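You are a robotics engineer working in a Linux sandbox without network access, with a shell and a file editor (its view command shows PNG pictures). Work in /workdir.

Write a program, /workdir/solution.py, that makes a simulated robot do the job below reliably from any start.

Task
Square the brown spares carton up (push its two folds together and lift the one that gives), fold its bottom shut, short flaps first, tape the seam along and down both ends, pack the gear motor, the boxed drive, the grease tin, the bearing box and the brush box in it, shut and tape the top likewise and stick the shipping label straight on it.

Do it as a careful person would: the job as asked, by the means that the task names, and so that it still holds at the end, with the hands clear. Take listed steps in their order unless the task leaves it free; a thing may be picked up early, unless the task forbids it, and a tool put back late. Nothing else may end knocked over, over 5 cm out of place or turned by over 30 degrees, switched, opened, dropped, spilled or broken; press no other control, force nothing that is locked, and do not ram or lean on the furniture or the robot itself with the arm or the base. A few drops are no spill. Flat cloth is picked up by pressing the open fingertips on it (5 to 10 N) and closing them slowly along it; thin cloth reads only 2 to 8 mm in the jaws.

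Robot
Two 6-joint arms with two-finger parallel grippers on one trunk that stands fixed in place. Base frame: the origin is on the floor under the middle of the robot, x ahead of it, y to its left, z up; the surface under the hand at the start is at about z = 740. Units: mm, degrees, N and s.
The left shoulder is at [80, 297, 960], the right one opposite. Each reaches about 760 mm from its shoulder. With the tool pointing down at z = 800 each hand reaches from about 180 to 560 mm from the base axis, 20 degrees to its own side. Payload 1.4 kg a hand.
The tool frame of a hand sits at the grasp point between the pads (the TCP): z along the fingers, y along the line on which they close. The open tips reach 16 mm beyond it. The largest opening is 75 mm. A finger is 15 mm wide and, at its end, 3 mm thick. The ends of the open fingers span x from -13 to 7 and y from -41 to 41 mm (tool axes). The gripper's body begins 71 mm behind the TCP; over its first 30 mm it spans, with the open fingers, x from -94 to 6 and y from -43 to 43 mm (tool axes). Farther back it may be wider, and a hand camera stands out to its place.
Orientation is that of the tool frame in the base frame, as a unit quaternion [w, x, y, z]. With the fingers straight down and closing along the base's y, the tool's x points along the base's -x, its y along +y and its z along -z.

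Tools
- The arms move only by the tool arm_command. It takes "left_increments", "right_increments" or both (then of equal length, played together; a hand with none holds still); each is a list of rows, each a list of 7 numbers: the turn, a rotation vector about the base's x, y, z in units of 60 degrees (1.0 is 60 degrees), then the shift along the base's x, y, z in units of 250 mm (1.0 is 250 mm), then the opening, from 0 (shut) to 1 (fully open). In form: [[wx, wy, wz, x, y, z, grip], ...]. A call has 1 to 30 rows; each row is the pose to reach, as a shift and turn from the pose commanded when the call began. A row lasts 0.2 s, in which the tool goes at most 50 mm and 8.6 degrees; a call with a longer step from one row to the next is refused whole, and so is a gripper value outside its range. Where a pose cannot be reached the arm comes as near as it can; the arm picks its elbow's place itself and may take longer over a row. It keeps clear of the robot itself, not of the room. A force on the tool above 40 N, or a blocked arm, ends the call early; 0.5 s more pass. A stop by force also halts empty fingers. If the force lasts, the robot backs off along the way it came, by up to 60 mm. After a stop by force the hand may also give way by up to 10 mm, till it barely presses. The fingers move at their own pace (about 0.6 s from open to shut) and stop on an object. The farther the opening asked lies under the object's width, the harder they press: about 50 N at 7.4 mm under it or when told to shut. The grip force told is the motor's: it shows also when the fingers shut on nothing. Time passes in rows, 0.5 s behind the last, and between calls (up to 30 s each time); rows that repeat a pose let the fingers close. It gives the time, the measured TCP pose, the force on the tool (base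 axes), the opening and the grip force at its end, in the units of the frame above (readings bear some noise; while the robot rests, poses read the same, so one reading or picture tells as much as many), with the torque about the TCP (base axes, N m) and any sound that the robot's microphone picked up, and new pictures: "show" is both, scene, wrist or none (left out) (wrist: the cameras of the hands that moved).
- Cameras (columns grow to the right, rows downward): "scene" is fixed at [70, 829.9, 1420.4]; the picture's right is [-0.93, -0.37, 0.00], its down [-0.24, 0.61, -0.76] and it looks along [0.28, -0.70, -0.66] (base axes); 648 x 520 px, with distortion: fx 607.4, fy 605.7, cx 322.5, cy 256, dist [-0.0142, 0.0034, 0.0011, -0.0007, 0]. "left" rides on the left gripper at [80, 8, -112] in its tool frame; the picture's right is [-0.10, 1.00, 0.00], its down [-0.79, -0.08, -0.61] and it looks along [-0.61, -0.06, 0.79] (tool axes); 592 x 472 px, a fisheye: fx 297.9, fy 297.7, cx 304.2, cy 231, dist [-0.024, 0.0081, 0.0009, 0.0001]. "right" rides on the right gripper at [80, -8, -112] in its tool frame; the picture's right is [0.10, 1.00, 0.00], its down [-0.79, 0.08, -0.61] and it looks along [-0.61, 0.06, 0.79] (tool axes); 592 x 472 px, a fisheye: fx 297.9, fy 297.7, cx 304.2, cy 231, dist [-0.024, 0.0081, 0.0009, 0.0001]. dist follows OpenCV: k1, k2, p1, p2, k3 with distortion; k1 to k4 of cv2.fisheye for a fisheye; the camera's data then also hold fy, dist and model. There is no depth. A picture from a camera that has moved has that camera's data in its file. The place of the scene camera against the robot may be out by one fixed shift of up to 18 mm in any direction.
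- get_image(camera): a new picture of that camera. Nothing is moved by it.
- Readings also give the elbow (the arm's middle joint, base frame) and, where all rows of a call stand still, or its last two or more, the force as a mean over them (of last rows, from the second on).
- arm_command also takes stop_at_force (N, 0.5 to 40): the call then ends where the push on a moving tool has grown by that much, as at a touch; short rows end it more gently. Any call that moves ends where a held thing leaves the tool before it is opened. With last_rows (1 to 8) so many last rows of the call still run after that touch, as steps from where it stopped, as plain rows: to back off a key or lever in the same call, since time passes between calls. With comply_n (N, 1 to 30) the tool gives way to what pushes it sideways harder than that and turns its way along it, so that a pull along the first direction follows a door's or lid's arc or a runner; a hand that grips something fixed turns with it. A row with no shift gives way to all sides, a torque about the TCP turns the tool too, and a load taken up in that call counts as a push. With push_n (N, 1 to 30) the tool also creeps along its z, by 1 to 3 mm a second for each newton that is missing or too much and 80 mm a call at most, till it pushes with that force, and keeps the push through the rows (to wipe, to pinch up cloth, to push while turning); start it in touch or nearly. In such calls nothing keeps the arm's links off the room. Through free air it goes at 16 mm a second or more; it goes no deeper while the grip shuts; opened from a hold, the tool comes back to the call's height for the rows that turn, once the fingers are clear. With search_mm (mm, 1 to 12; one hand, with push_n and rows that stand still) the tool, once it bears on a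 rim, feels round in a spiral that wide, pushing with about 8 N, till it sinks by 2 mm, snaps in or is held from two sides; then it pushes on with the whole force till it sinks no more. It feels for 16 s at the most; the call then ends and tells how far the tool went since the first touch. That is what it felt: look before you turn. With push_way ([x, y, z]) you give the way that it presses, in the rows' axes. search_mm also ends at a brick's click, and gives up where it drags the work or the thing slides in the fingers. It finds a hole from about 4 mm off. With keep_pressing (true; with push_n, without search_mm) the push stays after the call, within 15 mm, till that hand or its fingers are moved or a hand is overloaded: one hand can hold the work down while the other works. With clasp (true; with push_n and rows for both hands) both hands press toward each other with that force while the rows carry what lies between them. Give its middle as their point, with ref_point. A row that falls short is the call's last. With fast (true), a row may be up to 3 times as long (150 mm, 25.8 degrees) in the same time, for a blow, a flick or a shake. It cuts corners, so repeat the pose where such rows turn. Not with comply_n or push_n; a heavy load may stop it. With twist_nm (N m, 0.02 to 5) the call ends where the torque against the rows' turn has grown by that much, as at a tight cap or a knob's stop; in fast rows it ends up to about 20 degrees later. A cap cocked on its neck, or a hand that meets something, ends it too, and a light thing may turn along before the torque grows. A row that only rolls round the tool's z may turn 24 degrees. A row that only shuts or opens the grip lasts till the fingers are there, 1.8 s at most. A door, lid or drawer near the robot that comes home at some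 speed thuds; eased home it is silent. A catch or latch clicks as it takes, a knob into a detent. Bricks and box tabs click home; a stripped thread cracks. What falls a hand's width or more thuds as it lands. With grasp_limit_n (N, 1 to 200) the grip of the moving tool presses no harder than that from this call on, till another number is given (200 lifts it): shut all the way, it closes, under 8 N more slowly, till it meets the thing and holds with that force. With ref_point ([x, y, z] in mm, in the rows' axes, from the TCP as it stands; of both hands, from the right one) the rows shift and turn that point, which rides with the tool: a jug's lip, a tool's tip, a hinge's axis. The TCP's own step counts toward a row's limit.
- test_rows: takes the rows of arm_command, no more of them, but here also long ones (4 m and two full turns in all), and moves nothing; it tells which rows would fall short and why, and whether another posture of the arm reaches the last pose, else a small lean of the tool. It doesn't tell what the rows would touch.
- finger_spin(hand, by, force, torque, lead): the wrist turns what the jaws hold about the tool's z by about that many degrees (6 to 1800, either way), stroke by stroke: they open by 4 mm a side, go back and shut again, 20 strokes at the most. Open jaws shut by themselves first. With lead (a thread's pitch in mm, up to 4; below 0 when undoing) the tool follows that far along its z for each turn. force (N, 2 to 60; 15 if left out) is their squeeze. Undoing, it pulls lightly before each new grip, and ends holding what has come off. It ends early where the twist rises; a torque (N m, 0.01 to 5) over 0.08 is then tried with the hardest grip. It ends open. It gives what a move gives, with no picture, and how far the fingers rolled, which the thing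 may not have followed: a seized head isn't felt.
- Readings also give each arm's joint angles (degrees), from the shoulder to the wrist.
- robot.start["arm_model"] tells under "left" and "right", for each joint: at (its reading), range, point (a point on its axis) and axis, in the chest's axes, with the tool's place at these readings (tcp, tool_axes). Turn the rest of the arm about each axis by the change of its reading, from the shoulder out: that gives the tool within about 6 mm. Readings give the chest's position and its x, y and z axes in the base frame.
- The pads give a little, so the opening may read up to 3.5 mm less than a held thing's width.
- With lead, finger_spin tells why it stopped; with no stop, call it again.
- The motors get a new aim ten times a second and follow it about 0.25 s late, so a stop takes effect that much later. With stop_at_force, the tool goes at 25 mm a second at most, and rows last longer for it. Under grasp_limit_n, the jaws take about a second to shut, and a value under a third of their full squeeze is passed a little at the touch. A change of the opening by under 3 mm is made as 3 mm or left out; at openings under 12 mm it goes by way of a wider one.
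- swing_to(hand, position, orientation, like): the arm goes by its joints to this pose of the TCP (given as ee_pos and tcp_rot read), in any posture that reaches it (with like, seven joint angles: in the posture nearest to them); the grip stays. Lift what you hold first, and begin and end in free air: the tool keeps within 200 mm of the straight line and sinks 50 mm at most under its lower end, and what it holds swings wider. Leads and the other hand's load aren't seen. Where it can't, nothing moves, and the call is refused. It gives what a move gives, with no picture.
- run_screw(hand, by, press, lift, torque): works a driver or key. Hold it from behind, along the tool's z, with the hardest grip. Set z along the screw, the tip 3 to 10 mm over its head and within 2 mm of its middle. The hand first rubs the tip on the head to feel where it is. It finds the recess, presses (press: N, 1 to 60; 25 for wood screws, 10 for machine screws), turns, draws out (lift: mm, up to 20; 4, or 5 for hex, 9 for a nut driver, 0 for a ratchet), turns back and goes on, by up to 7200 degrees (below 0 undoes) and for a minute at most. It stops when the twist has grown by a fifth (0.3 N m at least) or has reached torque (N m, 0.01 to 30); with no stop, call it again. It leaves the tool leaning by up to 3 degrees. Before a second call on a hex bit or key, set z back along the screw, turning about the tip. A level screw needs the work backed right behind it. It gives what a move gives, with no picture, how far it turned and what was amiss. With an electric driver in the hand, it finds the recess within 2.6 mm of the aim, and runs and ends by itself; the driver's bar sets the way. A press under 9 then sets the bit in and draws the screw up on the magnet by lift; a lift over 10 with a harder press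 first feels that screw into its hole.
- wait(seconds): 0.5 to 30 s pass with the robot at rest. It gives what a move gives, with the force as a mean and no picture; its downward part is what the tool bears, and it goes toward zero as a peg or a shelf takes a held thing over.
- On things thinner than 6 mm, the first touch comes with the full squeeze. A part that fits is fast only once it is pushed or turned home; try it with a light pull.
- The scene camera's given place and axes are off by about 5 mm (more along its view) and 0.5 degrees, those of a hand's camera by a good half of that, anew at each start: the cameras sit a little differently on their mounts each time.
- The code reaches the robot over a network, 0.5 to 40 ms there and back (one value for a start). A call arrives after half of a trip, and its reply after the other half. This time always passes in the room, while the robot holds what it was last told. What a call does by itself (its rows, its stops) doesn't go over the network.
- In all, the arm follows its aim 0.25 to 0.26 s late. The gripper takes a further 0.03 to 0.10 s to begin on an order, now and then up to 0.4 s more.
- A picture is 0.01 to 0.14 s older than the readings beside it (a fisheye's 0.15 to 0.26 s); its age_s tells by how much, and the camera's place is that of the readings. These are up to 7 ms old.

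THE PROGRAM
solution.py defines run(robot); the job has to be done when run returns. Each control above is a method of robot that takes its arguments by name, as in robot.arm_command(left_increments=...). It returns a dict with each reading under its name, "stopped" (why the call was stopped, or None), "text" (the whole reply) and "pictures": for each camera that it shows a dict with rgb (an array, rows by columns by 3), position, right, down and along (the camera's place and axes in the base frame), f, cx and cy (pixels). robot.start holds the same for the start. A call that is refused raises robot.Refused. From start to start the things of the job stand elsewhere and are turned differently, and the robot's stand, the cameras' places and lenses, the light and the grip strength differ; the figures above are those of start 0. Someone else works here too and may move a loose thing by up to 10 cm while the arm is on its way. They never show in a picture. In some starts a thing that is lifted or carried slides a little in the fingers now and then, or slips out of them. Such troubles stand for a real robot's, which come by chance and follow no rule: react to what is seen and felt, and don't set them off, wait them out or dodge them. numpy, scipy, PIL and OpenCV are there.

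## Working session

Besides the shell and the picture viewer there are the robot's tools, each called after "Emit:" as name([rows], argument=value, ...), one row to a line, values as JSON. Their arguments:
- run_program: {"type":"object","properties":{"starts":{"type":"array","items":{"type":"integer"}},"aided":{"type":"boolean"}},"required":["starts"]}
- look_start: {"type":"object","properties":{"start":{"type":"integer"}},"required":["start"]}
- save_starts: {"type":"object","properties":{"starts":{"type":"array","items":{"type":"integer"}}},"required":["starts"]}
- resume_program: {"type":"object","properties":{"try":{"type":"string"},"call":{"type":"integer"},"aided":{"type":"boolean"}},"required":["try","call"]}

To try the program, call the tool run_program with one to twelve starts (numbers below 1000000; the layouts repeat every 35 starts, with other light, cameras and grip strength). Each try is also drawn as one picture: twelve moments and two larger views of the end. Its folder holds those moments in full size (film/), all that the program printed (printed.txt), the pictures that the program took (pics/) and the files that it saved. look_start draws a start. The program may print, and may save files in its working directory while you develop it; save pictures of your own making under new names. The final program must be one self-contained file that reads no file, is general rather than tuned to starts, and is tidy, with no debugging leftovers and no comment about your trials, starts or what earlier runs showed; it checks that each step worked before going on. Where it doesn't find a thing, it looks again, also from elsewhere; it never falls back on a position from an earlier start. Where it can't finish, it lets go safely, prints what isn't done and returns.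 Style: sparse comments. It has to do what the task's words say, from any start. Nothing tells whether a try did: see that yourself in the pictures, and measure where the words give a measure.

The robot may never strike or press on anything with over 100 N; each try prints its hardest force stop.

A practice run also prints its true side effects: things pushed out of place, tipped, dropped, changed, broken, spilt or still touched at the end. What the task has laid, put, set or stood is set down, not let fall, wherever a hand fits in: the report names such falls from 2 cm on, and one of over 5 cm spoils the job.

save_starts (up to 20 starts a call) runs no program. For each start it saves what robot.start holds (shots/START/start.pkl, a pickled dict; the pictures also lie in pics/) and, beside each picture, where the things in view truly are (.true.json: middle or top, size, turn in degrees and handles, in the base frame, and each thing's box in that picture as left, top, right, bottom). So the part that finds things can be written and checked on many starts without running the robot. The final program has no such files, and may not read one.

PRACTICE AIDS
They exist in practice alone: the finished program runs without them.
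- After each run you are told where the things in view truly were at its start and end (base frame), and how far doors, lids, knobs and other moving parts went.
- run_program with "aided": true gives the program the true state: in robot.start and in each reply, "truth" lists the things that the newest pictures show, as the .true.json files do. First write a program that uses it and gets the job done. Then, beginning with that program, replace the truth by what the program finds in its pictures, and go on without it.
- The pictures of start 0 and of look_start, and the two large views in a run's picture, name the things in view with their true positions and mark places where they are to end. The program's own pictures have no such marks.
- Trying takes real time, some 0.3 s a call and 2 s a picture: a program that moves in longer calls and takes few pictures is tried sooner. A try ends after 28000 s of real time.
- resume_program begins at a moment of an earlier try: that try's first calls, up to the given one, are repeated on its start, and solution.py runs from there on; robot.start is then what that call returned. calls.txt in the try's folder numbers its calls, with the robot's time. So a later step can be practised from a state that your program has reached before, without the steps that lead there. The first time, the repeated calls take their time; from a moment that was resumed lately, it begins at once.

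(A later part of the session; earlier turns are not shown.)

```bash
cd /workdir/src; cat world.py; cat eyes.py
```

```text
# The things of the job. Sizes are given along their own direction, across it, and upward.

GOODS = ('gear motor', 'boxed drive', 'grease tin', 'bearing box', 'brush box')
SIZES = {'gear motor': (102, 40, 40), 'boxed drive': (85, 50, 32), 'grease tin': (50, 50, 40), 'bearing box': (42, 42, 28),
         'brush box': (56, 36, 22), 'label feeder': (118, 120, 75), 'flat carton': (261, 392, 13), 'tube': (261, 237, 167),
         'lying carton': (185, 167, 237)}
PERIODS = {'tape gun': 360, 'gear motor': 360, 'grease tin': 1}
GUN_PARTS = (((-92, -17, 29), (61, 14, 15)), ((30, 9, 29), (60, 54, 29)), ((117, -33, 29), (37, 30, 29)))
LABEL, LABEL_ASIDE = vec(114, 76, 0), 36.0
HALF = vec(118.5, 83.5, 0)
FLAP = 80.0
STANDING, UPRIGHT, FLOOR = 921.5, 841.0, 747.0
# Where each of the goods is to lie, from the carton's middle: away from the robot, and to its left.
SLOTS = dict(zip(GOODS, ((42, -58), (38, 58), (-36, -74), (-36, 72), (-34, 0))))
LEANS = np.arange(-25, 66, 5.0)
SQUEEZE = dict(zip(GOODS, (30, 16, 22, 14, 12)))


def drum(centre, radius, height):
    return [(centre, (radius * .983, radius * .263, height / 2), rot(Z, turn)) for turn in range(0, 180, 30)]


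OUTLINES = {'gear motor': [((-15.5, 0, 19.5), (23.5, 19, 19), EYE), ((23, 0, 20), (15, 19.5, 19.5), EYE), ((-12, 0, 39), (12, 14, .3), EYE)],
            'grease tin': drum((0, 0, 20), 25, 40),
            'tape gun': [((-93, -17, 29), (60, 11, 13), EYE)] + drum((37, 8, 29), 53, 48),
            'label feeder': [((-26, 0, 75), (57, 38, .2), EYE)],
            'flat carton': [((0, 0, 7), (132, 196.5, .4), rot(-X, 1))]}


class Thing:
    def __init__(self, name, centre, az, base=TABLE):
        self.name, self.centre, self.az, self.size = name, vec(centre[0], centre[1], base), az, SIZES.get(name)

    @property
    def period(self):
        """The turn after which it looks the same."""
        return PERIODS.get(self.name) or (90 if self.size[0] == self.size[1] else 180)

    def put(self, centre, az, base=TABLE):
        thing = copy(self)
        thing.centre, thing.az = vec(centre[0], centre[1], base), az
        return thing

    def rolled(self):
        thing = copy(self)
        thing.size = self.size[0], self.size[2], self.size[1]
        return thing

    def at(self, u, v=0, z=0):
        return self.centre + apply(rot(Z, self.az), vec(u, v, z))

    def boxes(self):
        if self.name == 'tape gun':
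            return [(self.at(*c), rot(Z, self.az), vec(*half)) for c, half in GUN_PARTS]
        label = [(self.at(-26, 0, 75), rot(Z, self.az), LABEL / 2 + Z)] if self.name == 'label feeder' else []
        size = vec(*self.size)
        return [(self.at(0, 0, size[2] / 2), rot(Z, self.az), size / 2)] + label

    def outline(self):
        """The boxes that make up what a camera sees of the thing."""
        if self.name not in OUTLINES:
            return self.boxes()
        return [(self.at(*c), rot(Z, self.az) @ axes, vec(*half)) for c, half, axes in OUTLINES[self.name]]

    def varied(self, x):
        return self.put(self.centre[:2] + x[:2], self.az + x[2], self.centre[2])


class Carton(Thing):
    """The carton on end. Its direction is that of the seam; even flaps are the short ones, and 90 degrees is shut."""
    taped = labelled = False

    def __init__(self, centre, az, hinge, flaps=(0, 0, 0, 0)):
        super().__init__('carton', centre, az)
        self.hinge, self.flaps, self.shear = hinge, np.array(flaps, float), 0.0

    def out(self, k):
        return heading(self.az + 90 * k)

    def facing(self, way):
        return max(range(4), key=lambda k: self.out(k) @ way)

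    def lid(self, u=0, v=0, up=0):
        """A place on the shut flaps."""
        return self.at(u, v, self.hinge - TABLE + 3.5 + up)

    def crease(self, k):
        return self.centre + (HALF[k % 2] - 1.8) * self.out(k) + (self.hinge - TABLE - 3.8 * (1 - k % 2)) * Z

    def boxes(self, thick=1.8):
        """Walls and flaps; what they are made thicker by is added outside."""
        boxes = []
        for k in range(4):
            R, top, width = rot(Z, self.az + 90 * k + self.shear * (1 - k % 2)), self.crease(k), HALF[1 - k % 2]
            top = self.centre + rot(Z, self.shear * (k % 2)) @ (top - self.centre)
            F = R @ rot(-Y, self.flaps[k])
            boxes += [(top - (top[2] - TABLE) / 2 * Z + (thick - 1.8) * R[:, 0], R, vec(thick, width, (top[2] - TABLE) / 2)),
                      (top + F @ vec(thick - 1.8, 0, FLAP / 2), F, vec(thick, width - 5, FLAP / 2))]
        return boxes

    def varied(self, x):
        carton = super().varied(x)
        carton.shear, carton.flaps = self.shear + x[3], self.flaps + x[4:]
        return carton

    def outline(self):
        bottom = [(self.at(0, 0, 4), rot(Z, self.az), vec(117, 82, 3))] if self.hinge == UPRIGHT else []
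        return self.boxes() + bottom


class Lying(Thing):
    """The carton on its side with an open end toward the robot: the tube on a long wall, or the taped one on a short wall."""
    shear = 0.0

    def outline(self):
        length, _, height = self.size
        erect = Carton((0, 0), *((90, STANDING) if self.name == 'tube' else (0, UPRIGHT)))
        erect.shear = self.shear
        A = rot(Z, self.az) @ rot(-Y, 90)
        return [(self.at(length / 2, 0, height / 2 * cos(self.shear)) + A @ (c - TABLE * Z), A @ R, half) for c, R, half in erect.outline()]

    def varied(self, x):
        thing = super().varied(x)
        thing.shear = self.shear + x[3]
        return thing


# Squaring, in the flat carton's axes. A hand chooses its lean and its place along the fold: these are the least, the most and the best.
FOLD_CHOICE = (-5, -30), (40, 20), (8, -5)


def stopping(angle, lean, start):
    """The shut left fingertips and their axes. At this slant their upper edge meets the fold between its two layers."""
    return start, rot(-X, 35.0 + 0 * angle) @ aimed(0, lean)


def lifting(angle, lean, start):
    """The middle between the open right fingertips, and their axes. One pad is on the rising fold, the other tip over the top wall."""
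    aside, depth = np.interp(angle, (74, 90, 112, 136), (0, 6, 13, 24)), np.interp(angle, (30, 88), (0, 5))
    R = rot(X, 16.0 + 0 * angle) @ aimed(0, lean)
    return start + vec(0, 162 * (cos(2) - cos(angle)) - aside, 162 * (sin(angle) - sin(2)) - depth) + 35 * R[..., 1], R


def fold_poses(hand, x):
    if hand == 'left':
        return tipped(*stopping(vec(2, 90, 90), x[:, :1], vec(x[:, 1:], vec(206, 204, 170), 3)))[:2]
    return tipped(*lifting(vec(2, 45, 90), x[:, :1], vec(x[:, 1:], vec(-212, -198, -198), 3)))[:2]


# The tape gun: where it is held, its roller and its centre of mass, and its shape as balls.
HANDLE, ROLLER, GUN_MASS = vec(-55, -17, 20), vec(141, -50, 29), vec(20, -10, 29)
GUN_WEIGHT, ROLLER_RADIUS = 3.8, 13.0
GUN_BALLS = np.array([(x, -17, 29, 17) for x in range(-138, -30, 26)] + [(37 + 26 * cos(a), 8 + 26 * sin(a), 29, 29) for a in range(0, 360, 45)]
                     + [(x, y, z, 14) for x, y in ((95, -18), (95, -45), (118, -22), (141, -50), (141, -14)) for z in (14, 44)], float)
WORKING_GRIP = aimed(180, 0)


# Seeing. A thing is found by its colours, and then its outline is fitted to the edges in the pictures.

def ramp(x, zero, one):
    return np.clip((x - zero) / (one - zero), 0, 1)


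def look_up(image, pixels):
    if not pixels.size:
        return np.zeros(pixels.shape[:2] + image.shape[2:])
    return cv2.remap(np.float32(image), np.float32(pixels), None, cv2.INTER_LINEAR)


def stacked(boxes):
    return [np.array(part) for part in zip(*boxes)]


def edge_marks(boxes, step):
    """Points along the boxes' edges, as their box, the axis along the edge, and their place in half sizes."""
    marks = [(i, axis, *np.roll((t, a, b), axis)) for i, (_, _, half) in enumerate(boxes) for axis in range(3)
             for n in [int(2 * half[axis] / step + .5)] for t in (2 * np.arange(n) + 1) / max(n, 1) - 1 for a in (-1, 1) for b in (-1, 1)]
    marks = np.array(marks)
    return marks[:, 0].astype(int), marks[:, 1].astype(int), marks[:, 2:]


def marked(boxes, marks):
    middle, axes, half = (part[marks[0]] for part in stacked(boxes))
    return middle + apply(axes, half * marks[2])


def cast(origin, rays, boxes):
    """How far each ray goes to the first box, and the normal of the face that it meets."""
    middle, axes, half = stacked(boxes)
    start = np.einsum('bi,bij->jb', origin - middle, axes)[:, None]
    slope = 1 / (rays @ axes.transpose(2, 1, 0) + 1e-12)
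    centre, reach = -start * slope, half.T[:, None] * np.abs(slope)
    enter = (centre - reach).max(0)
    enter[(enter < 0) | (enter > (centre + reach).min(0))] = 1e6
    ray, box = np.arange(len(rays)), enter.argmin(1)
    return enter[ray, box], axes[box, :, (centre - reach)[:, ray, box].argmax(0)]


class View:
    """A hand camera's picture. `error` is the turn about the TCP and the shift by which the hand is off its readings."""

    def __init__(self, shot):
        self.shot, self.error = shot, np.zeros(6)
        logs = np.log(cv2.GaussianBlur(np.float32(shot['rgb']), (0, 0), .7) + 6)
        rows, columns = logs.shape[:2]
        grey = np.median(logs[-50:-7, columns // 2 - 40:columns // 2 + 50], (0, 1))  # the gripper's body
        r, g, b = np.moveaxis(logs - grey + grey.mean(), -1, 0)
        light, warm, green = (r + g + b) / 3, r - b, g - (r + b) / 2
        self.tones = np.dstack([light, .7 * warm, green])
        self.free = self.uncovered([box for hand, pose in shot['poses'].items() for box in arm_boxes(hand, *pose)]) * (light > 2.4)
        plain = ramp(np.hypot(warm, 2 * green), .45, .25)
        table = vec(*np.meshgrid(np.arange(340, 620, 8), np.arange(-400, 500, 8)), TABLE)
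        lights, usable = self.sample(light, table), self.sample(plain * self.free, table) > .9
        mat = np.median(lights[usable]) if usable.sum() > 30 else np.median(light[plain * self.free > .9])
        even = np.float32((np.abs(light - mat) < .3) * plain * self.free)
        mat = mat + cv2.blur(even * (light - mat), (90, 90)) / (cv2.blur(even, (90, 90)) + .02)
        bright = (light - mat) / np.clip(5.56 - mat, .3, .8)
        yellow, red = ramp(green - .2 * warm, .1, .2) * ramp(warm, .8, 1.1), ramp(-green, .1, .3) * ramp(warm, .3, .7)
        tin, blue = ramp(green + .5 * warm, .5, .7) * ramp(warm, .2, 0), ramp(-warm, .4, .8) * ramp(green + .3 * warm, .15, 0)
        cloth = ramp(green - .3 * warm, .08, .2) * ramp(warm, .15, 0) * (1 - blue)
        card = ramp(warm - 1.2 * np.abs(green - .13 * warm), .15, .5) * (1 - yellow) * (1 - red)
        ground = np.maximum(ramp(np.hypot(warm, 2 * green), .7, .3) * ramp(light - mat, -.6, -.3) * ramp(bright, .45, .15),
                            cloth * (1 - tin) * ramp(bright, .45, .15))
        self.colours = dict(card=card, yellow=yellow, red=red, tin=tin, blue=blue,
                            white=plain * ramp(bright, .35, .7), dark=ramp(np.abs(warm) + np.abs(green), .5, .3) * ramp(mat - light, .35, .7),
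                            gun=np.maximum(red, card * ramp(warm, .5, 1.1)), tape=card * ramp(warm, 1.15, 1.45), cloth=cloth, any=1 - ground)

    def uncovered(self, boxes):
        """The part of the picture that none of the boxes covers."""
        free, (eye, axes) = np.ones(self.tones.shape[:2], np.uint8), self.camera()
        for box in boxes:
            points = marked([box], edge_marks([box], max(box[2]) / 2.5))
            ahead = points[unit(points - eye) @ axes[:, 2] > .15]
            if len(ahead) > 2 and gaps(eye, 0, [box]) > 5:
                cv2.fillConvexPoly(free, cv2.convexHull(np.int32(self.project(ahead))), 0)
        return np.float32(cv2.erode(free, np.ones((5, 5), np.uint8)))

    def camera(self, error=None):
        error = self.error if error is None else error
        R = rot(error[:3], norm(error[:3]))
        return self.shot['pivot'] + R @ (self.shot['position'] - self.shot['pivot']) + error[3:], R @ self.shot['axes']

    def project(self, points, error=None):
        (place, axes), shot = self.camera(error), self.shot
        x, y, z = np.moveaxis((points - place) @ axes, -1, 0)
        r = np.hypot(x, y) + 1e-9
        angle = np.minimum(np.arctan2(r, z), 1.7)
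        scale = angle * np.polyval([*shot['dist'][3::-1], 1], angle ** 2) / r
        return vec(shot['cx'] + shot['f'] * scale * x, shot['cy'] + shot['fy'] * scale * y)

    def sample(self, image, points):
        """The picture at a grid of points."""
        return look_up(image, self.project(points))


class Fit:
    """Fits a thing's outline, and if `loose` the hands' errors too, to the edges in some views."""

    def __init__(self, views, thing, spread, loose=True, others=()):
        self.views, self.guess, self.others = views, thing, list(others)
        self.trust = np.linalg.inv(block_diag(np.diag(np.square(spread)), views[0].shot['calibration'].expected(views) * (1 if loose else 1e-8)))
        self.prior = np.concatenate([np.zeros(len(spread))] + [view.error for view in views])
        self.x, self.count, self.value = self.prior.copy(), len(spread), 0
        self.marks = edge_marks(thing.outline(), 9 if thing.name in SPREADS else 4)
        colour = 'card' if thing.name in SPREADS else {'tape gun': 'gun', 'label feeder': 'white'}.get(thing.name, 'any')
        self.images = [np.float32(np.dstack([view.colours[colour], view.tones])) for view in views]

    @property
    def thing(self):
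        return self.guess.varied(self.x[:self.count])

    @property
    def errors(self):
        return self.x[self.count:].reshape(-1, 6)

    def settled(self):
        """The views, with the errors that this fit has found in them."""
        for view, error in zip(self.views, self.errors):
            view.error = error
        return self.views

    def edges(self, reach):
        """For each view: the marks in sight, their normals in the picture, their weights, and how like an edge it looks along the normals."""
        boxes = self.thing.outline()
        points, along = marked(boxes, self.marks), stacked(boxes)[1][self.marks[0], :, self.marks[1]]
        for view, error, image in zip(self.views, self.errors, self.images):
            eye = view.camera(error)[0]
            rays, far = unit(points - eye), norm(points - eye)
            seen = np.flatnonzero(cast(eye, rays, boxes + self.others)[0] > far - 1)
            across = unit(np.cross(rays[seen], along[seen]))
            (a, faces_a), (b, faces_b) = (cast(eye, unit(rays[seen] + s * .004 * across), boxes) for s in (1, -1))
            side = 1.0 * (a < 1e6) - (b < 1e6)
            pixels = view.project(points[seen], error)
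            tangent = unit(view.project(points[seen] + along[seen], error) - pixels)
            normal = tangent[:, ::-1] * (1, -1)
            normal *= np.sign(dot(normal, view.project(points[seen] + across, error) - pixels))[:, None]
            keep = (side != 0) | (a < 1e6) & ((np.abs(dot(faces_a, faces_b)) < .8) | (np.abs(a - b) > .04 * far[seen]) | (self.guess.name == 'gear motor'))
            lines = pixels[:, None] + np.arange(-reach - 2, reach + 3)[:, None] * normal[:, None]
            free = look_up(view.free, lines)
            keep &= free[:, reach:reach + 5].all(1)
            line = look_up(image, lines)
            step = (.4 * (line[:, 4:] - line[:, :-4]) + .6 * (line[:, 3:-1] - line[:, 1:-3])) * (free[:, 4:] * free[:, :-4])[..., None]
            contrast = norm(step[..., 1:])
            contrast = contrast / (contrast + .1)
            like = np.where(side[:, None] == 0, contrast, .7 * np.maximum(side[:, None] * step[..., 0], 0) + .3 * contrast)
            like = np.maximum(like, .8 * contrast * (self.guess.name in GREYISH))
            weight = np.where(side == 0, .4, 1) * norm(np.cross(rays[seen], along[seen]))
            yield seen[keep], normal[keep], weight[keep], like[keep]

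    def support(self):
        """How much of the outline the pictures bear out: as a sum in which the rest counts against it, and as a share."""
        weight, like = (np.concatenate(part) for part in zip(*((w, like.max(1)) for _, _, w, like in self.edges(1))))
        return weight @ (like - .4), weight @ (like > .45) / (weight.sum() + 2)

    def refine(self, widths=(22, 15, 10, 7, 5, 3.5, 2.5, 2, 1.5)):
        for width in widths:
            reach, steps = int(2 * width + 1), .2 * np.eye(len(self.x))
            moved = [marked(self.guess.varied((self.x + step)[:self.count]).outline(), self.marks) for step in (0 * self.x, *steps[:self.count])]
            slopes, offsets, weights = [], [], []
            for k, (seen, normal, weight, like) in enumerate(self.edges(reach)):
                view, error, rows = self.views[k], self.errors[k], np.arange(len(seen))
                peak = (like[:, 1:-1] >= like[:, :-2]) & (like[:, 1:-1] > like[:, 2:])
                vote = peak * like[:, 1:-1] ** 2 * np.exp(-.5 * (np.arange(1 - reach, reach) / width) ** 2)
                best = vote.argmax(1)
                before, at, after = (like[rows, best + i] for i in range(3))
                offsets.append(best + 1 - reach + np.clip((after - before) / (4 * at - 2 * before - 2 * after + 1e-6), -.5, .5))
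                weights.append(weight * vote[rows, best])
                pixels, slope = view.project(moved[0][seen], error), np.zeros((len(seen), len(self.x)))
                for i in range(self.count):
                    slope[:, i] = dot(view.project(moved[i + 1][seen], error) - pixels, normal) / .2
                for i in range(6):
                    slope[:, self.count + 6 * k + i] = dot(view.project(moved[0][seen], error + .2 * np.eye(6)[i]) - pixels, normal) / .2
                slopes.append(slope)
            J, r, w = (np.concatenate(part) for part in (slopes, offsets, weights))
            scale, change = max(1, width / 3), 0 * self.x
            for _ in range(5):
                Jw = J.T * w / (1 + ((r - J @ change) / scale / 1.5) ** 2) / scale ** 2 / 4
                self.certainty = Jw @ J + self.trust
                change = np.linalg.solve(self.certainty, Jw @ r - self.trust @ (self.x - self.prior))
            self.x = self.x + change
        return self

    def scan(self, i, values):
        """Tries values for one of the thing's numbers and keeps the best."""
        def support(value):
            self.x[i] = value
            return self.support()[0] - .12 * min(abs(value), 30)

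        self.x[i] = self.prior[i] = max(values, key=support)


# How far a guess of the carton may be out: in x, y and turn, then in shear and in its flaps.
SPREADS = {'flat carton': (25, 25, 10), 'tube': (25, 25, 10, 8), 'lying carton': (25, 25, 10, 1), 'carton': (25, 25, 10, 3, 12, 12, 12, 12)}
FINE = (5, 3.5, 2.5, 2, 1.5)
GREYISH = {'gear motor': 'white', 'grease tin': 'any'}  # things that are much like the mat, and what shows their place
GRID = vec(*np.meshgrid(np.arange(100, 840, 4.0), np.arange(-760, 720, 4.0), indexing='ij'), TABLE)
# For each thing: its colour, and the height at which that shows best.
LOOKS = {'flat carton': ('card', 10), 'tape gun': ('red', 45), 'label feeder': ('white', 75), 'boxed drive': ('white', 30),
         'bearing box': ('blue', 20), 'brush box': ('yellow', 18), 'grease tin': ('tin', 26), 'gear motor': ('dark', 39)}


def from_above(views, colour, height=0, others=()):
    """How much of a colour the views show on a level plane over the GRID, leaving out what other things account for."""
    points, masks = GRID + height * Z, [view.free * view.uncovered(others) for view in views]
    steep = [unit(view.camera()[0] - points)[..., 2] ** 3 for view in views]
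    shown = sum(w * view.sample(view.colours[colour] * mask, points) for view, mask, w in zip(views, masks, steep))
    return shown / (sum(w * view.sample(mask, points) for view, mask, w in zip(views, masks, steep)) + .05)


def footprint_fills(views, thing, others, turns):
    """For each turn of a thing and each place on the GRID: how well its colour fills its footprint and no more."""
    name, (colour, height) = thing.name, LOOKS[thing.name]
    own, shape = (np.float32(from_above(views, c, height, others)) for c in (colour, GREYISH.get(name, colour)))
    offsets = np.arange(-70, 71) * 4.0
    points = vec(*np.meshgrid(offsets, offsets, indexing='ij'), TABLE + height)
    for az in turns:
        parts = [(c, R, half + 50 * Z) for c, R, half in thing.put((0, 0), az).outline()]
        gap, whole = gaps(points, 0, parts[-1:] if name == 'gear motor' else parts), gaps(points, 0, parts) < 0
        inside, ring, whole = (np.float32(part / part.sum()) for part in (gap < 0, (gap > 6) & (gap < 30), whole))
        fits, painted = cv2.filter2D(shape, -1, inside - ring), 4 * cv2.filter2D(own, -1, whole)
        yield np.minimum(fits, np.maximum(painted, .19 * fits * (name == 'grease tin')))  # from above the tin shows no paint


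def find(views, sought, others, allowed, known=False, loose=True):
    """The best fit of a thing among others, or None if nothing looks like it. If its last place is `known`, that is tried too."""
    name, period = sought.name, sought.period
    turns = np.arange(0, period, 12) - 90.0
    fills = np.array(list(footprint_fills(views, sought, others, turns))) * allowed
    starts, left = [sought] * known, fills.copy()
    for _ in range(12 if name == 'gear motor' else 5):
        k, i, j = np.unravel_index(left.argmax(), left.shape)
        starts.append(sought.put(GRID[i, j], turns[k]))
        left[np.abs(wrap(turns - turns[k], period)) < 30, max(i - 3, 0):i + 4, max(j - 3, 0):j + 4] = 0

    def fill(thing):
        return fills[np.abs(wrap(turns - thing.az, period)) < 15][:, norm(GRID - thing.centre) < 18].max(initial=0)

    widths = (30, 22, 15, 10, 7) if name in SPREADS else (15, 10, 7) if loose else (7,)
    fits = [Fit(views, thing, (30, 30, 15), loose, others).refine(widths + FINE) for thing in starts]
    share, filled, fit = max(((fit.support()[1], fill(fit.thing), fit) for fit in fits), key=lambda found: found[0] + found[1])
    boxes, fit.value = fit.thing.outline(), share + filled
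    inner = marked([(c, R, .6 * half) for c, R, half in boxes], edge_marks(boxes, 10))
    painted = max(view.sample(view.colours[LOOKS[name][0]], inner[None]).mean() for view in views)
    NOTE('find', name, share, filled, painted)
    return fit if share > .35 and (filled > .2 or known and (painted > .3 or share > .75 and filled > .1)) else None


def table_corner(views):
    """The table's near right corner, from where its green cloth begins."""
    cloth = cv2.blur(from_above(views, 'cloth'), (3, 3))
    front, right = (np.argmax(line[4:] - line[:-4] - .002 * np.arange(len(line) - 4)) + 2 for line in (
        cloth[:80].mean(1) / cloth[:80].mean(1).max(), cloth[60:130, :90].mean(0)))
    return GRID[front, right]


def on_table(points, corner):
    """How far points lie inside the working part of the table."""
    x, y, _ = np.moveaxis(points - corner, -1, 0)
    return np.minimum(np.minimum(x, 500 - x), y)


def find_all(flat):
    """The table's corner, and whichever things can be found in the views to which the flat carton was fitted."""
    views = flat.settled()
    corner, things = table_corner(views), {'carton': flat.thing}
    for name in list(LOOKS)[1:]:
        others = [box for thing in things.values() for box in thing.boxes()]
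        fit = find(views, Thing(name, corner, 0), others, on_table(GRID, corner) > -20, loose=False)
        if fit:
            things[name] = fit.thing
    return corner, things


def displaced(views, guess):
    """The guess, shifted and turned to where it covers the most card."""
    boxes = guess.outline()
    points = marked(boxes, edge_marks(boxes, 60)) - guess.centre
    tries = vec(*np.meshgrid(*[np.arange(-130, 131, 13)] * 2, np.arange(-32, 33, 8))).reshape(-1, 3)
    points = guess.centre + (tries * (1, 1, 0))[:, None] + points @ np.swapaxes(rot(Z, tries[:, 2]), 1, 2)
    cover = sum(view.sample(cv2.blur(view.colours['card'] * view.free + .5 * (1 - view.free), (15, 15)), points).mean(1) for view in views)
    return guess.varied(np.concatenate([tries[cover.argmax()], 0 * np.array(SPREADS[guess.name][3:])]))


def fit_carton(views, guess, others):
    """The best of several fits of the carton, begun round the guess or, failing that, farther off. None if none holds."""
    def fitted(start, first):
        fit = Fit(views, start, SPREADS[guess.name], others=others).refine(first + (7, 5))
        for i in range(4, fit.count):
            fit.scan(i, np.arange(-70, 106, 5) - guess.flaps[i - 4])
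        return fit.refine((7,) + FINE)

    fits = [fitted(guess, first) for first in ((15, 10), (36, 28, 22, 15, 10))]
    if max(fit.support()[1] for fit in fits) < .8:
        fits += [fitted(displaced(views, guess), first) for first in ((15, 10), (36, 28, 22, 15, 10))]
    fit = max(fits, key=lambda fit: fit.support()[0])
    NOTE('fit', guess.name, fit.support()[1])
    return fit if fit.support()[1] > .6 else None


def tape_end(view, guess, A):
    """How far to the side of and above a guessed place the gun's roller is seen, by the tape that runs round it."""
    aside, up = np.meshgrid(np.arange(-64, 65.0), np.arange(-50, 51.0))
    image = view.sample(view.colours['tape'] * view.free, guess + vec(0, aside, up) @ A.T)
    inside = (np.abs(aside) < 24) & (np.abs(up + 2) < 11)
    ring = (np.abs(aside) < 34) & (np.abs(up + 7) < 16) & ~inside
    fill = cv2.filter2D(image, -1, np.float32(inside / inside.sum() - ring / ring.sum())) * (np.abs(aside) < 32) * (np.abs(up) < 26)
    NOTE('roller', fill.max())
    return vec(0, aside.flat[fill.argmax()], up.flat[fill.argmax()]) if fill.max() > .4 else None


def is_taped(views, carton):
    """Whether the seam is of a warmer colour than the flaps beside it, over all its length."""
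    points = carton.lid(np.linspace(-100, 100, 9)[:, None], vec(-8, 0, 8, -60, -45, 45, 60))
    tones = [view.sample(view.tones[..., 1], points) for view in views]
    warmer = np.max([np.median(tone[:, :3], 1) - np.median(tone[:, 3:], 1) for tone in tones], 0)
    return carton.flaps[1::2].mean() > 68 and warmer.min() > .15


def is_labelled(views, carton):
    points = carton.lid(*np.meshgrid(np.arange(-116, 117, 4), np.arange(-82, 83, 4)))
    return max(view.sample(view.colours['white'], points).sum() for view in views) * 16 > .35 * LABEL[0] * LABEL[1]
```

```bash
cd /workdir/src; sed -n 1,380p job.py
```

```text
class Job:
    def __init__(self, robot):
        self.arms = Arms(robot)
        self.things, self.corner, self.packed = {}, None, []
        self.gun_home = self.gun_grip = self.label_grip = None
        self.guesses = []  # how else the carton may lie, should the move that is under way fail
        self.load = None  # the hand that holds a loose thing, the thing as it lay, and a way to put it back

    @property
    def carton(self):
        return self.things['carton']

    def boxes(self, *skip):
        rear = block(self.corner + vec(720, 700, 0), 0, (400, 2000, 240))
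        return [rear] + [box for name, thing in self.things.items() if name not in skip for box in thing.boxes()]

    def travel(self, skip=(), loads=None, **goals):
        self.arms.travel(goals, self.boxes(*skip), loads)

    def best(self, hand, poses, lo, hi, opening=0, skip=(), cost=None, enough=15, extra=(), load=None):
        """The choice within bounds for which a run of poses is easiest to take."""
        boxes = TRUNK + self.boxes(*skip) + list(extra)
        balls = hand_balls(opening) if load is None else np.vstack([hand_balls(opening), load])

        def score(x):
            return np.minimum(ease(hand, *poses(x), balls, boxes).min(-1), enough) - (cost(x) if cost else 0)

        x = search(score, lo, hi, size=120)[0]
        return x, ease(hand, *poses(x[None]), balls, boxes).min()

    # Looking

    def views(self, *hands):
        return [View(self.arms.picture(h)) for h in hands]

    def survey(self):
        views = []
        for az, r, z, tilt in ((0, 110, 1135, 10), (20, 170, 1150, 18), (-14, 200, 1155, 20), (5, 270, 1130, 28), (-30, 150, 1140, 15)):
            goals = {}
            for h in HANDS:
                R = aimed(az * SIDE[h], tilt)
                goals[h] = vec(60, 300 * SIDE[h], z) + r * heading(az * SIDE[h]) - R @ CAMERA[h], R, 0
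            self.arms.travel(goals, [])
            views += self.views(*HANDS)
            flat = len(views) > 4 and find(views, Thing('flat carton', X, 0), [], 1)
            if flat:
                self.corner, self.things = find_all(flat)
                if len(self.things) == len(LOOKS):
                    return self.arms.calibration.learn(flat)
        found, self.things = [thing.name for thing in self.things.values()], {}
        raise Failed('not found: ' + ', '.join(name for name in LOOKS if name not in found))

    def look(self, target, far, tilt, swing, hands=HANDS):
        """Views of a point, each hand's from its own side."""
        goals = {}
        for h in hands:
            az = azimuth(target - vec(100, 400 * SIDE[h], 0)) + swing * SIDE[h]
            goals[h] = self.arms.viewpoint(h, target, self.boxes(), az, tilt, far, goals.get(OTHER[h]))
        self.travel(**goals)
        return self.views(*hands)

    def others(self, name):
        return [box for other, thing in self.things.items() if other != name for box in thing.boxes()]

    def update_carton(self, views):
        fits = []
        for guess in [self.carton] + self.guesses[::-1]:
            fits += filter(None, [fit_carton(views, guess, self.others('carton'))])
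            if fits and fits[-1].support()[1] > .8:
                break
        if not fits:
            return False
        fit = max(fits, key=lambda fit: fit.support()[0])
        self.things['carton'], self.guesses = fit.thing, []
        if fit.support()[1] > .75:
            self.arms.calibration.learn(fit)
        fit.settled()
        return True

    def confirm_carton(self, within, hands=HANDS):
        """A last look from where the hands are."""
        before = self.carton
        self.update_carton(self.views(*hands))
        if norm(self.carton.centre - before.centre) > within:
            raise Moved('the carton has moved')
        return self.carton

    def see_carton(self):
        c = self.carton
        target = c.lid() if c.name == 'carton' else c.at(-35, 0, .7 * c.size[2])
        for far, tilt, swing in ((400 if c.name == 'lying carton' else 340, 38, 0), (430, 28, 25), (400, 45, -20)):
            views = self.look(target, far, tilt, swing)
            if self.update_carton(views):
                c = self.carton
                if c.name == 'carton' and (c.taped or is_taped(views, c)):
                    c.taped, c.labelled, c.flaps[:] = True, is_labelled(views, c), 90
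                return
        raise Failed('the carton is not as it should be')

    def spot(self, name, views, within=130, fallen=False):
        """Brings the place of a loose thing up to date, as the hand that looks at it has to go by it. Tells whether it was seen."""
        old = self.things[name]
        shapes = [old, old.rolled()] if fallen and 'box' in name else [old]
        fits = [find(views, shape.put(old.centre, old.az), self.others(name), norm(GRID - old.centre) < within, True) for shape in shapes]
        fit = max(filter(None, fits), key=lambda fit: fit.value + .05 * (fit is fits[0]), default=None)
        if fit:
            new, centre = fit.thing, fit.thing.centre - fit.errors[:, 3:].mean(0)
            self.things[name] = new.put(centre, old.az + wrap(new.az - old.az, new.period), centre[2])
        return bool(fit)

    def confirm(self, name, hand, within, needed=True):
        """A last look at a loose thing from where the hand is."""
        before = self.things[name]
        if not self.spot(name, self.views(hand)) and needed:
            raise Failed('the %s is not where it was' % name)
        now = self.things[name]
        if norm(now.centre - before.centre) > within or abs(wrap(now.az - before.az, 180)) > 18:
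            raise Moved('the %s has moved' % name)

    def find_again(self, name):
        place = self.things[name].centre
        hands = [h for h in HANDS if SIDE[h] * place[1] > -100]
        return any(self.spot(name, self.look(place, *view, hands), within, True)
                   for within, *view in ((150, 300, 20, 0), (350, 380, 30, 35), (550, 380, 25, -35)))

    def work_place(self, ahead=385):
        """The spot nearest the middle of both arms' reach where the carton can be turned."""
        boxes = self.boxes('carton') + (self.gun_home.boxes() if self.gun_home else [])

        def score(x):
            p = vec(x[:, 0], x[:, 1], TABLE + 10)
            return np.minimum(gaps(p, 165, boxes), 0) + 3 * np.minimum(on_table(p, self.corner) - 105, 0) - .3 * norm(x - (ahead, 0))

        return vec(*search(score, (300, -150), (600, 200))[0], TABLE)

    # Squaring

    def slide_flat(self):
        """Drags the flat carton under two fingertips to where both hands have room at its folds."""
        arms, boxes = self.arms, TRUNK + self.boxes('carton')
        around, share = self.others('carton'), np.linspace(0, 1, 5)[:, None]
        around = marked(around, edge_marks(around, 25))

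        def score(x):
            flat = self.carton
            centre, A = vec(x[:, :1], x[:, 1:2], TABLE), rot(Z, x[:, 2:3])
            rooms = [ease(h, centre + apply(A, p), A @ R, hand_balls(70 * k), boxes).min(-1)
                     for k, h in enumerate(HANDS) for p, R in [fold_poses(h, x[:, 3 + 2 * k:5 + 2 * k])]]
            passing = (around - (flat.centre + share * (centre - flat.centre))[:, :, None]) @ rot(Z, flat.az + share.T * (x[:, 2:3] - flat.az))
            clear = (np.abs(passing) - vec(*flat.size) / 2)[..., :2].max(-1).min(-1)
            rooms += [clear[:, -1], 3 * (clear.min(1) - np.minimum(clear[:, 0], 5)) + 20, on_table(centre[:, 0], self.corner) - 85]
            return -np.maximum(20 - np.array(rooms), 0).sum(0) - np.abs(x - (385, 0, 0, *FOLD_CHOICE[2] * 2)) @ (.05, .02, .15, .2, .1, .2, .1)

        x, room = search(score, (300, -200, -30, *FOLD_CHOICE[0] * 2), (600, 200, 30, *FOLD_CHOICE[1] * 2), size=180, rounds=12)
        goal = Thing('flat carton', x, x[2])
        along = np.clip(400 - (x[0] + self.carton.centre[0]) / 2, -40, 45)
        self.note('slide', x, room, 'from', self.carton.centre[:2], self.carton.az)

        def at(place, up=0, press=0, drag=0):
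            points = [[flat.at(along, 135 * SIDE[h], 10 + up) for flat in (place, self.carton, goal)] for h in HANDS]
            return [pushing(h, p, aimed(place.az - 15 * SIDE[h], 6), drag * unit(end - start) * ramp(norm(end - start), 0, 30) - press * Z) for h, (p, start, end) in zip(HANDS, points)]

        for _ in range(3):
            flat = self.carton
            if norm(flat.centre - goal.centre) < 16 and abs(flat.az - goal.az) < 5:
                return
            self.travel(**dict(zip(HANDS, at(flat, 45))))
            self.confirm_carton(25)
            arms.both([at(flat, 10), at(flat, 0, 8)], speed=50)
            arms.both([at(flat, 0, 8, 3), at(goal, 0, 8, 3)], speed=50)
            self.note('dragged', [(arms.tip(h) - goal.centre) @ rot(Z, goal.az) for h in HANDS])
            arms.both([at(goal), at(goal, 45)], speed=60)
            self.things['carton'] = goal
            self.see_carton()

    def square(self):
        """The left fingertips stop one fold. A right pad pushes and lifts the other, and bends the tube well past square."""
        self.slide_flat()
        arms, flat = self.arms, self.carton

        def choose(hand, opening):
            def poses(x):
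                p, R = fold_poses(hand, x)
                return flat.centre + p @ rot(Z, flat.az).T, rot(Z, flat.az) @ R

            return self.best(hand, poses, *FOLD_CHOICE[:2], opening, ['carton'], lambda x: np.abs(x - FOLD_CHOICE[2]) @ (.2, .15))

        (x, room), (y, more) = choose('left', 0), choose('right', 70)
        self.note('square', x, room, y, more)
        A, C = vec(x[1], 206, 0), vec(y[1], -208, 0)

        def waypoint(hand, point, R, force):
            turn = rot(Z, flat.az)
            return pushing(hand, flat.at(*point), turn @ R, turn @ force, 70 / 75 * (hand == 'right'))

        def at(angle, push, press=0, stand=10, by=0 * Z):
            way = vec(0, cos(.41 * angle), -sin(.41 * angle))
            return (waypoint('left', *stopping(angle, x[0], A + by), -push * way * Y - stand * Z),
                    waypoint('right', *lifting(angle, y[0], C + by), push * way - press * Z))

        def tips():
            return (np.stack([arms.tip('left'), arms.tip('right') - 35 * arms.pose('right')[1][:, 1]]) - flat.centre) @ rot(Z, flat.az)

        self.travel(**dict(zip(HANDS, at(2, 0, 0, 0, 70 * Z))))
        flat = self.confirm_carton(25)
        arms.both([at(2, 0, 0, 0, 20 * Z)], speed=80)
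        arms.both([at(2, 0, 4, 8)], speed=30)
        A, floor = tips()
        for height in (8, 6, 10, 4):  # the pad's edge has to meet the fold between its two layers, or the carton stays flat
            C = floor + height * Z
            arms.track({'right': at(2, 0)[1]}, within=1, tries=2, most=3)
            arms.shift('right', 42 * heading(flat.az + 90), speed=35)
            A, C = tips()
            arms.both([at(2, 7)], speed=50)
            span = norm(np.subtract(*tips()))
            arms.both([at(*stage) for stage in ((3, 12), (4.5, 17), (4.5, 22), (7, 22), (11, 22), (18, 17), (30, 10), (45, 7))], speed=40)
            self.note('opened', height, span, span - norm(np.subtract(*tips())))
            if norm(np.subtract(*tips())) < 335:
                raise Failed('the fingers have slipped over a fold')
            if span - norm(np.subtract(*tips())) > 14:
                break
            arms.both([at(14, 7), at(2, 4), at(2, 0)], speed=60)
        else:
            raise Failed('the carton does not open')
        self.guesses = [flat, Lying('tube', flat.at(0, 77), flat.az)]
        arms.both([at(65, 5), at(88, 3.5)], speed=60)
        shift = float(np.clip((self.work_place() - flat.at(0, 77)) @ heading(flat.az + 90), -170, -50)) * Y
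        arms.both([at(88, 3.5, 0, 0, 10 * Z), at(88, 3.5, 0, 0, 10 * Z + shift), at(90, 3, 9, 0, shift)], speed=70)
        self.things['carton'] = Lying('tube', flat.at(*(77 * Y + shift)), flat.az)
        self.watch('shifted')
        arms.move({'left': [at(90, 0, 0, 0, shift + by)[0] for by in ((0, 30, 25), (-40, 60, 200), (-60, 150, 220))]}, speed=180)
        arms.move({'right': [at(*stage, by=shift)[1] for stage in ((100, 2.5, 8), (112, 1.5, 7), (124, 1, 7), (136, 1, 8))]}, speed=60)
        self.watch('over')
        arms.ask('wait', seconds=8)
        arms.move({'right': [at(angle, 0, press, by=shift)[1] for angle, press in ((124, 3), (112, 2), (100, 1), (88, 0))]
                   + [at(88, 0, by=shift + vec(0, -25, 60))[1]]}, speed=80)
        self.guesses = [flat]
        self.see_carton()

    def stand_up(self):
        """Tips the lying tube over its far end by its upper long flap, so that its bottom comes up."""
        arms, tube, place = self.arms, self.carton, self.work_place()
        # Each stage: the tube's tilt, the share of the way, the lift, the flap's bend, and how far the fingers are over its edge.
        tilt, share, lift, bend, depth = np.array([(0, 0, 0, 32, -32), (0, 0, 0, 32, 18), (15, 0, 0, 17, 18), (31, 0, 0, 0, 18), (31, 0, 25, 0, 18),
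                                                   (50, .5, 25, 0, 18), (70, 1, 25, 0, 18), (70, 1, 0, 0, 18), (80, 1, 0, 0, 18), (90, 1, 0, 0, 18),
                                                   (90, 1, 0, 0, -42)], float).T[..., None]

        def poses(x, s):
            A = rot(Z, tube.az + (s * x[:, 2:] - tube.az) * share.T) @ rot(Y, tilt[:, 0])
            F = A @ rot(Y, bend[:, 0])
            aside = s * (x[:, 1:2] + (18 - depth.T) * sin(x[:, :1]))
            pivot = tube.at(131) + share * (place - HALF[1] * heading(s * x[:, 2:]) - tube.at(131))
            p = pivot + lift * Z + apply(A, vec(-262, aside, 165))
            return p + depth * F[..., 0], F @ rot(Z, -s * x[:, :1]) @ frame(X, s * Y)

        options = {h: self.best(h, partial(poses, s=SIDE[h]), (0, -25, 0), (60, 60, 30), 60, ['carton'],
                                lambda x: np.abs(x - (30, 0, 0)) @ (.1, .15, .25), enough=10) for h in HANDS}
        hand = max(HANDS, key=lambda h: min(options[h][1], 10) - options[h][0] @ (0, .1, .1))
        self.note('stand', options)
        way = list(zip(*(a[0] for a in poses(options[hand][0][None], SIDE[hand]))))
        self.rest(OTHER[hand])
        self.travel(**{hand: (*way[0], .8)})
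        arms.move({hand: [(*way[1], .8), (*way[1], .5), (*way[2], .35), (*way[3], .2)]}, speed=70)
        self.pinch(hand)
        self.guesses = [Carton(place, 90 + SIDE[hand] * options[hand][0][2], STANDING)]
        arms.move({hand: [(*pose, 0) for pose in way[4:7]]}, speed=80)
        arms.move({hand: [(*pose, 0) for pose in way[7:10]]}, speed=50)
        self.release(hand, way[10], self.guesses[0])

    def pinch(self, *hands):
        self.arms.move({h: [(*self.arms.aim(h)[:2], 0)] for h in hands}, hold=3, grasp_limit_n=200)
        if not all(1.2 < self.arms.opening(h) < 6 for h in hands):
            raise Failed('no flap between the fingers at %.1f mm' % self.arms.opening(hands[0]))

    def release(self, hand, away, carton):
        """Lets go of the carton where it has been set down, and looks at it."""
        self.things['carton'], self.guesses = carton, []
        self.arms.grip(hand, .5)
        self.arms.move({hand: [(*away, .5)]})
        self.see_carton()

    def rest(self, *hands):
        goals = {}
        for h in hands:
            goals[h] = vec(290, 290 * SIDE[h], 1040), aimed(-15 * SIDE[h], 25), 0
        self.travel(**goals)

    def turn_carton(self, place, az):
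        """Carries the carton by an upright long flap to a place, with its seam toward az."""
        arms, c = self.arms, self.carton
        share = np.linspace(0, 1, 7)
        skew, along = (g.reshape(-1, 1) for g in np.meshgrid(np.arange(-10, 56, 5.0), np.arange(-45, 46, 15.0)))
        boxes, options = TRUNK + self.boxes('carton'), []
        for hand, k, back, by in product(HANDS, (1, 3), (0, 180), wrap(az - c.az, 180) + vec(-180, 0, 180)):
            if abs(by) < 125 and abs(c.flaps[k]) < 15:
                p = c.centre + share[:, None] * (place - c.centre) + apply(rot(Z, by * share), c.crease(k) - c.centre + 60 * Z + along[..., None] * c.out(0))
                R = aimed(c.az + back + by * share, skew)
                room = np.minimum(ease(hand, p + 12 * Z, R, hand_balls(50), boxes).min(-1), ease(hand, p[:, 0], R[:, 0], PALM, c.boxes()))
                room = np.minimum(room, joints_for(hand, p[:, ::6] + 60 * Z, R[:, ::6])[1].min(-1) + 5)
                score = np.minimum(room, 15) - .08 * np.abs(along[:, 0]) - .02 * abs(by) - .03 * np.abs(skew[:, 0])
                i = score.argmax()
                options.append((score[i], hand, p[i], R[i], by))
        score, hand, p, R, by = max(options, key=lambda option: option[0])
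        self.note('turn', score, hand, by)
        self.rest(OTHER[hand])
        self.travel(**{hand: (p[0] + 60 * Z, R[0], .65)})
        arms.move({hand: [(p[0], R[0], .65)]}, speed=70)
        self.pinch(hand)
        self.guesses = [Carton(c.centre + f * (place - c.centre), wrap(c.az + f * by - 30, 180) + 30, c.hinge, c.flaps) for f in (.33, .67, 1)]
        arms.move({hand: [(a + 14 * Z, b, 0) for a, b in zip(p, R)]}, speed=80, turn=30)
        arms.move({hand: [(p[-1], R[-1], 0)]}, speed=30)
        self.release(hand, (p[-1] + 60 * Z, R[-1]), self.guesses[-1])

    def place_carton(self, for_taping=False):
        """Sees that the carton is in its place: across the robot, or with its seam pointing between the shoulders."""
        place = self.work_place(405 if for_taping else 385)
        az, turn, shift = (.1 * place[1] - 24, 6, 30) if for_taping else (90, 10, 45)
        for _ in range(2):
            c = self.carton
            if (abs(wrap(c.az - az, 180)) > turn or norm(c.centre - place) > shift) and np.abs(c.flaps[1::2]).min() < 15:
                self.turn_carton(place, az)

    # Folding

    def fork(self, hand, x, inward, up, lean):
        """Open jaws at a hand's flap: the upper fingertip folds it, the lower one centres the carton from outside the wall."""
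        c, s = self.carton, SIDE[hand]
        k = c.facing(s * Y)
        S = aimed(azimuth(-c.out(k)), lean, -90 * s)
        R = S @ rot(-Y, x[:, 1:])
        upper = c.crease(k) - inward[:, None] * c.out(k) + up[:, None] * Z + x[:, :1, None] * S[..., 0]
        return upper - TIP * R[..., 2] - 38 * R[..., 1] * np.sign(R[..., 2:, 1]), R

    def fold_pair(self, deep, dwell=.5, lead=0):
        """Folds the flaps to the left and right, as far as the last of the given stages, and lets go.

        The hand whose flap is farther in goes ahead by itself up to the stage `lead`.
        """
        arms, c = self.arms, self.carton
        angles = {h: c.flaps[c.facing(SIDE[h] * Y)] for h in HANDS}
        leader, least = max(HANDS, key=angles.get), min(angles.values())
        under = [(-110, 5, 45), (-64, 5, 45), (-50, 36, 45)] if least < -45 else [(-72, 50, 45)] if least < -12 else []
        there = under + [(-30, 50, 45), (0, 48, 45), (28, 47, 45), (48, 42, 45), (54, 20, 42)] + deep
        stages = np.array(there + deep[-2::-1] + [(52, 15, 38), (40, 50, 42), (5, 80, 42), (-35, 85, 45)], float)
        boxes = TRUNK + self.boxes('carton') + [box for k in range(4) if k % 2 != c.facing(Y) % 2 for box in c.boxes()[2 * k:2 * k + 2]]

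        def score(x):
            room = [ease(h, *self.fork(h, x[:, (0, 1 + i)], *stages.T), hand_balls(75), boxes).min(-1) for i, h in enumerate(HANDS)]
            return np.minimum(np.minimum(*room), 14) - np.abs(x - (15, 0, 0)) @ (.08, .08, .08)

        x, room = search(score, (0, -10, -10), (50, 30, 30), size=60, rounds=5)
        self.note('fork', x, room)
        ways = {h: [(p, R, 1) for p, R in zip(*(a[0] for a in self.fork(h, x[None, (0, 1 + i)], *stages.T)))] for i, h in enumerate(HANDS)}
        last = len(there) - 1
        self.travel(**{h: way[0] for h, way in ways.items()})
        arms.move({h: way[1:2] for h, way in ways.items()}, speed=70)
        for k in range(2, lead + 1):
            arms.track({leader: ways[leader][k]}, tries=1)
        for k in range(2, last):
            arms.track({h: way[k] for h, way in ways.items() if h != leader or k > lead}, tries=1)
        arms.track({h: way[last] for h, way in ways.items()}, within=2.5, tries=4)
        arms.ask('wait', seconds=dwell)
        self.watch('over')
        arms.move({h: way[last + 1:] for h, way in ways.items()}, speed=90)

    def fold_short(self):
        self.place_carton()
        self.fold_pair([(54, 0, 35), (48, -24, 27), (44, -33, 23) if self.packed else (34, -44, 19)], 28 if self.packed else 5)
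        self.carton.flaps[::2] = 88
        self.see_carton()

    def bending(self, hand, stages, lo, hi, best):
        """Poses for pinching the flap on a hand's side, at stages (the flap's angle, the distance from its crease)."""
        c, s = self.carton, SIDE[hand]
        k = c.facing(s * Y)
        angle, up = np.array(stages, float).T
        F = rot(Z, c.az + 90 * k) @ rot(-Y, angle)
```

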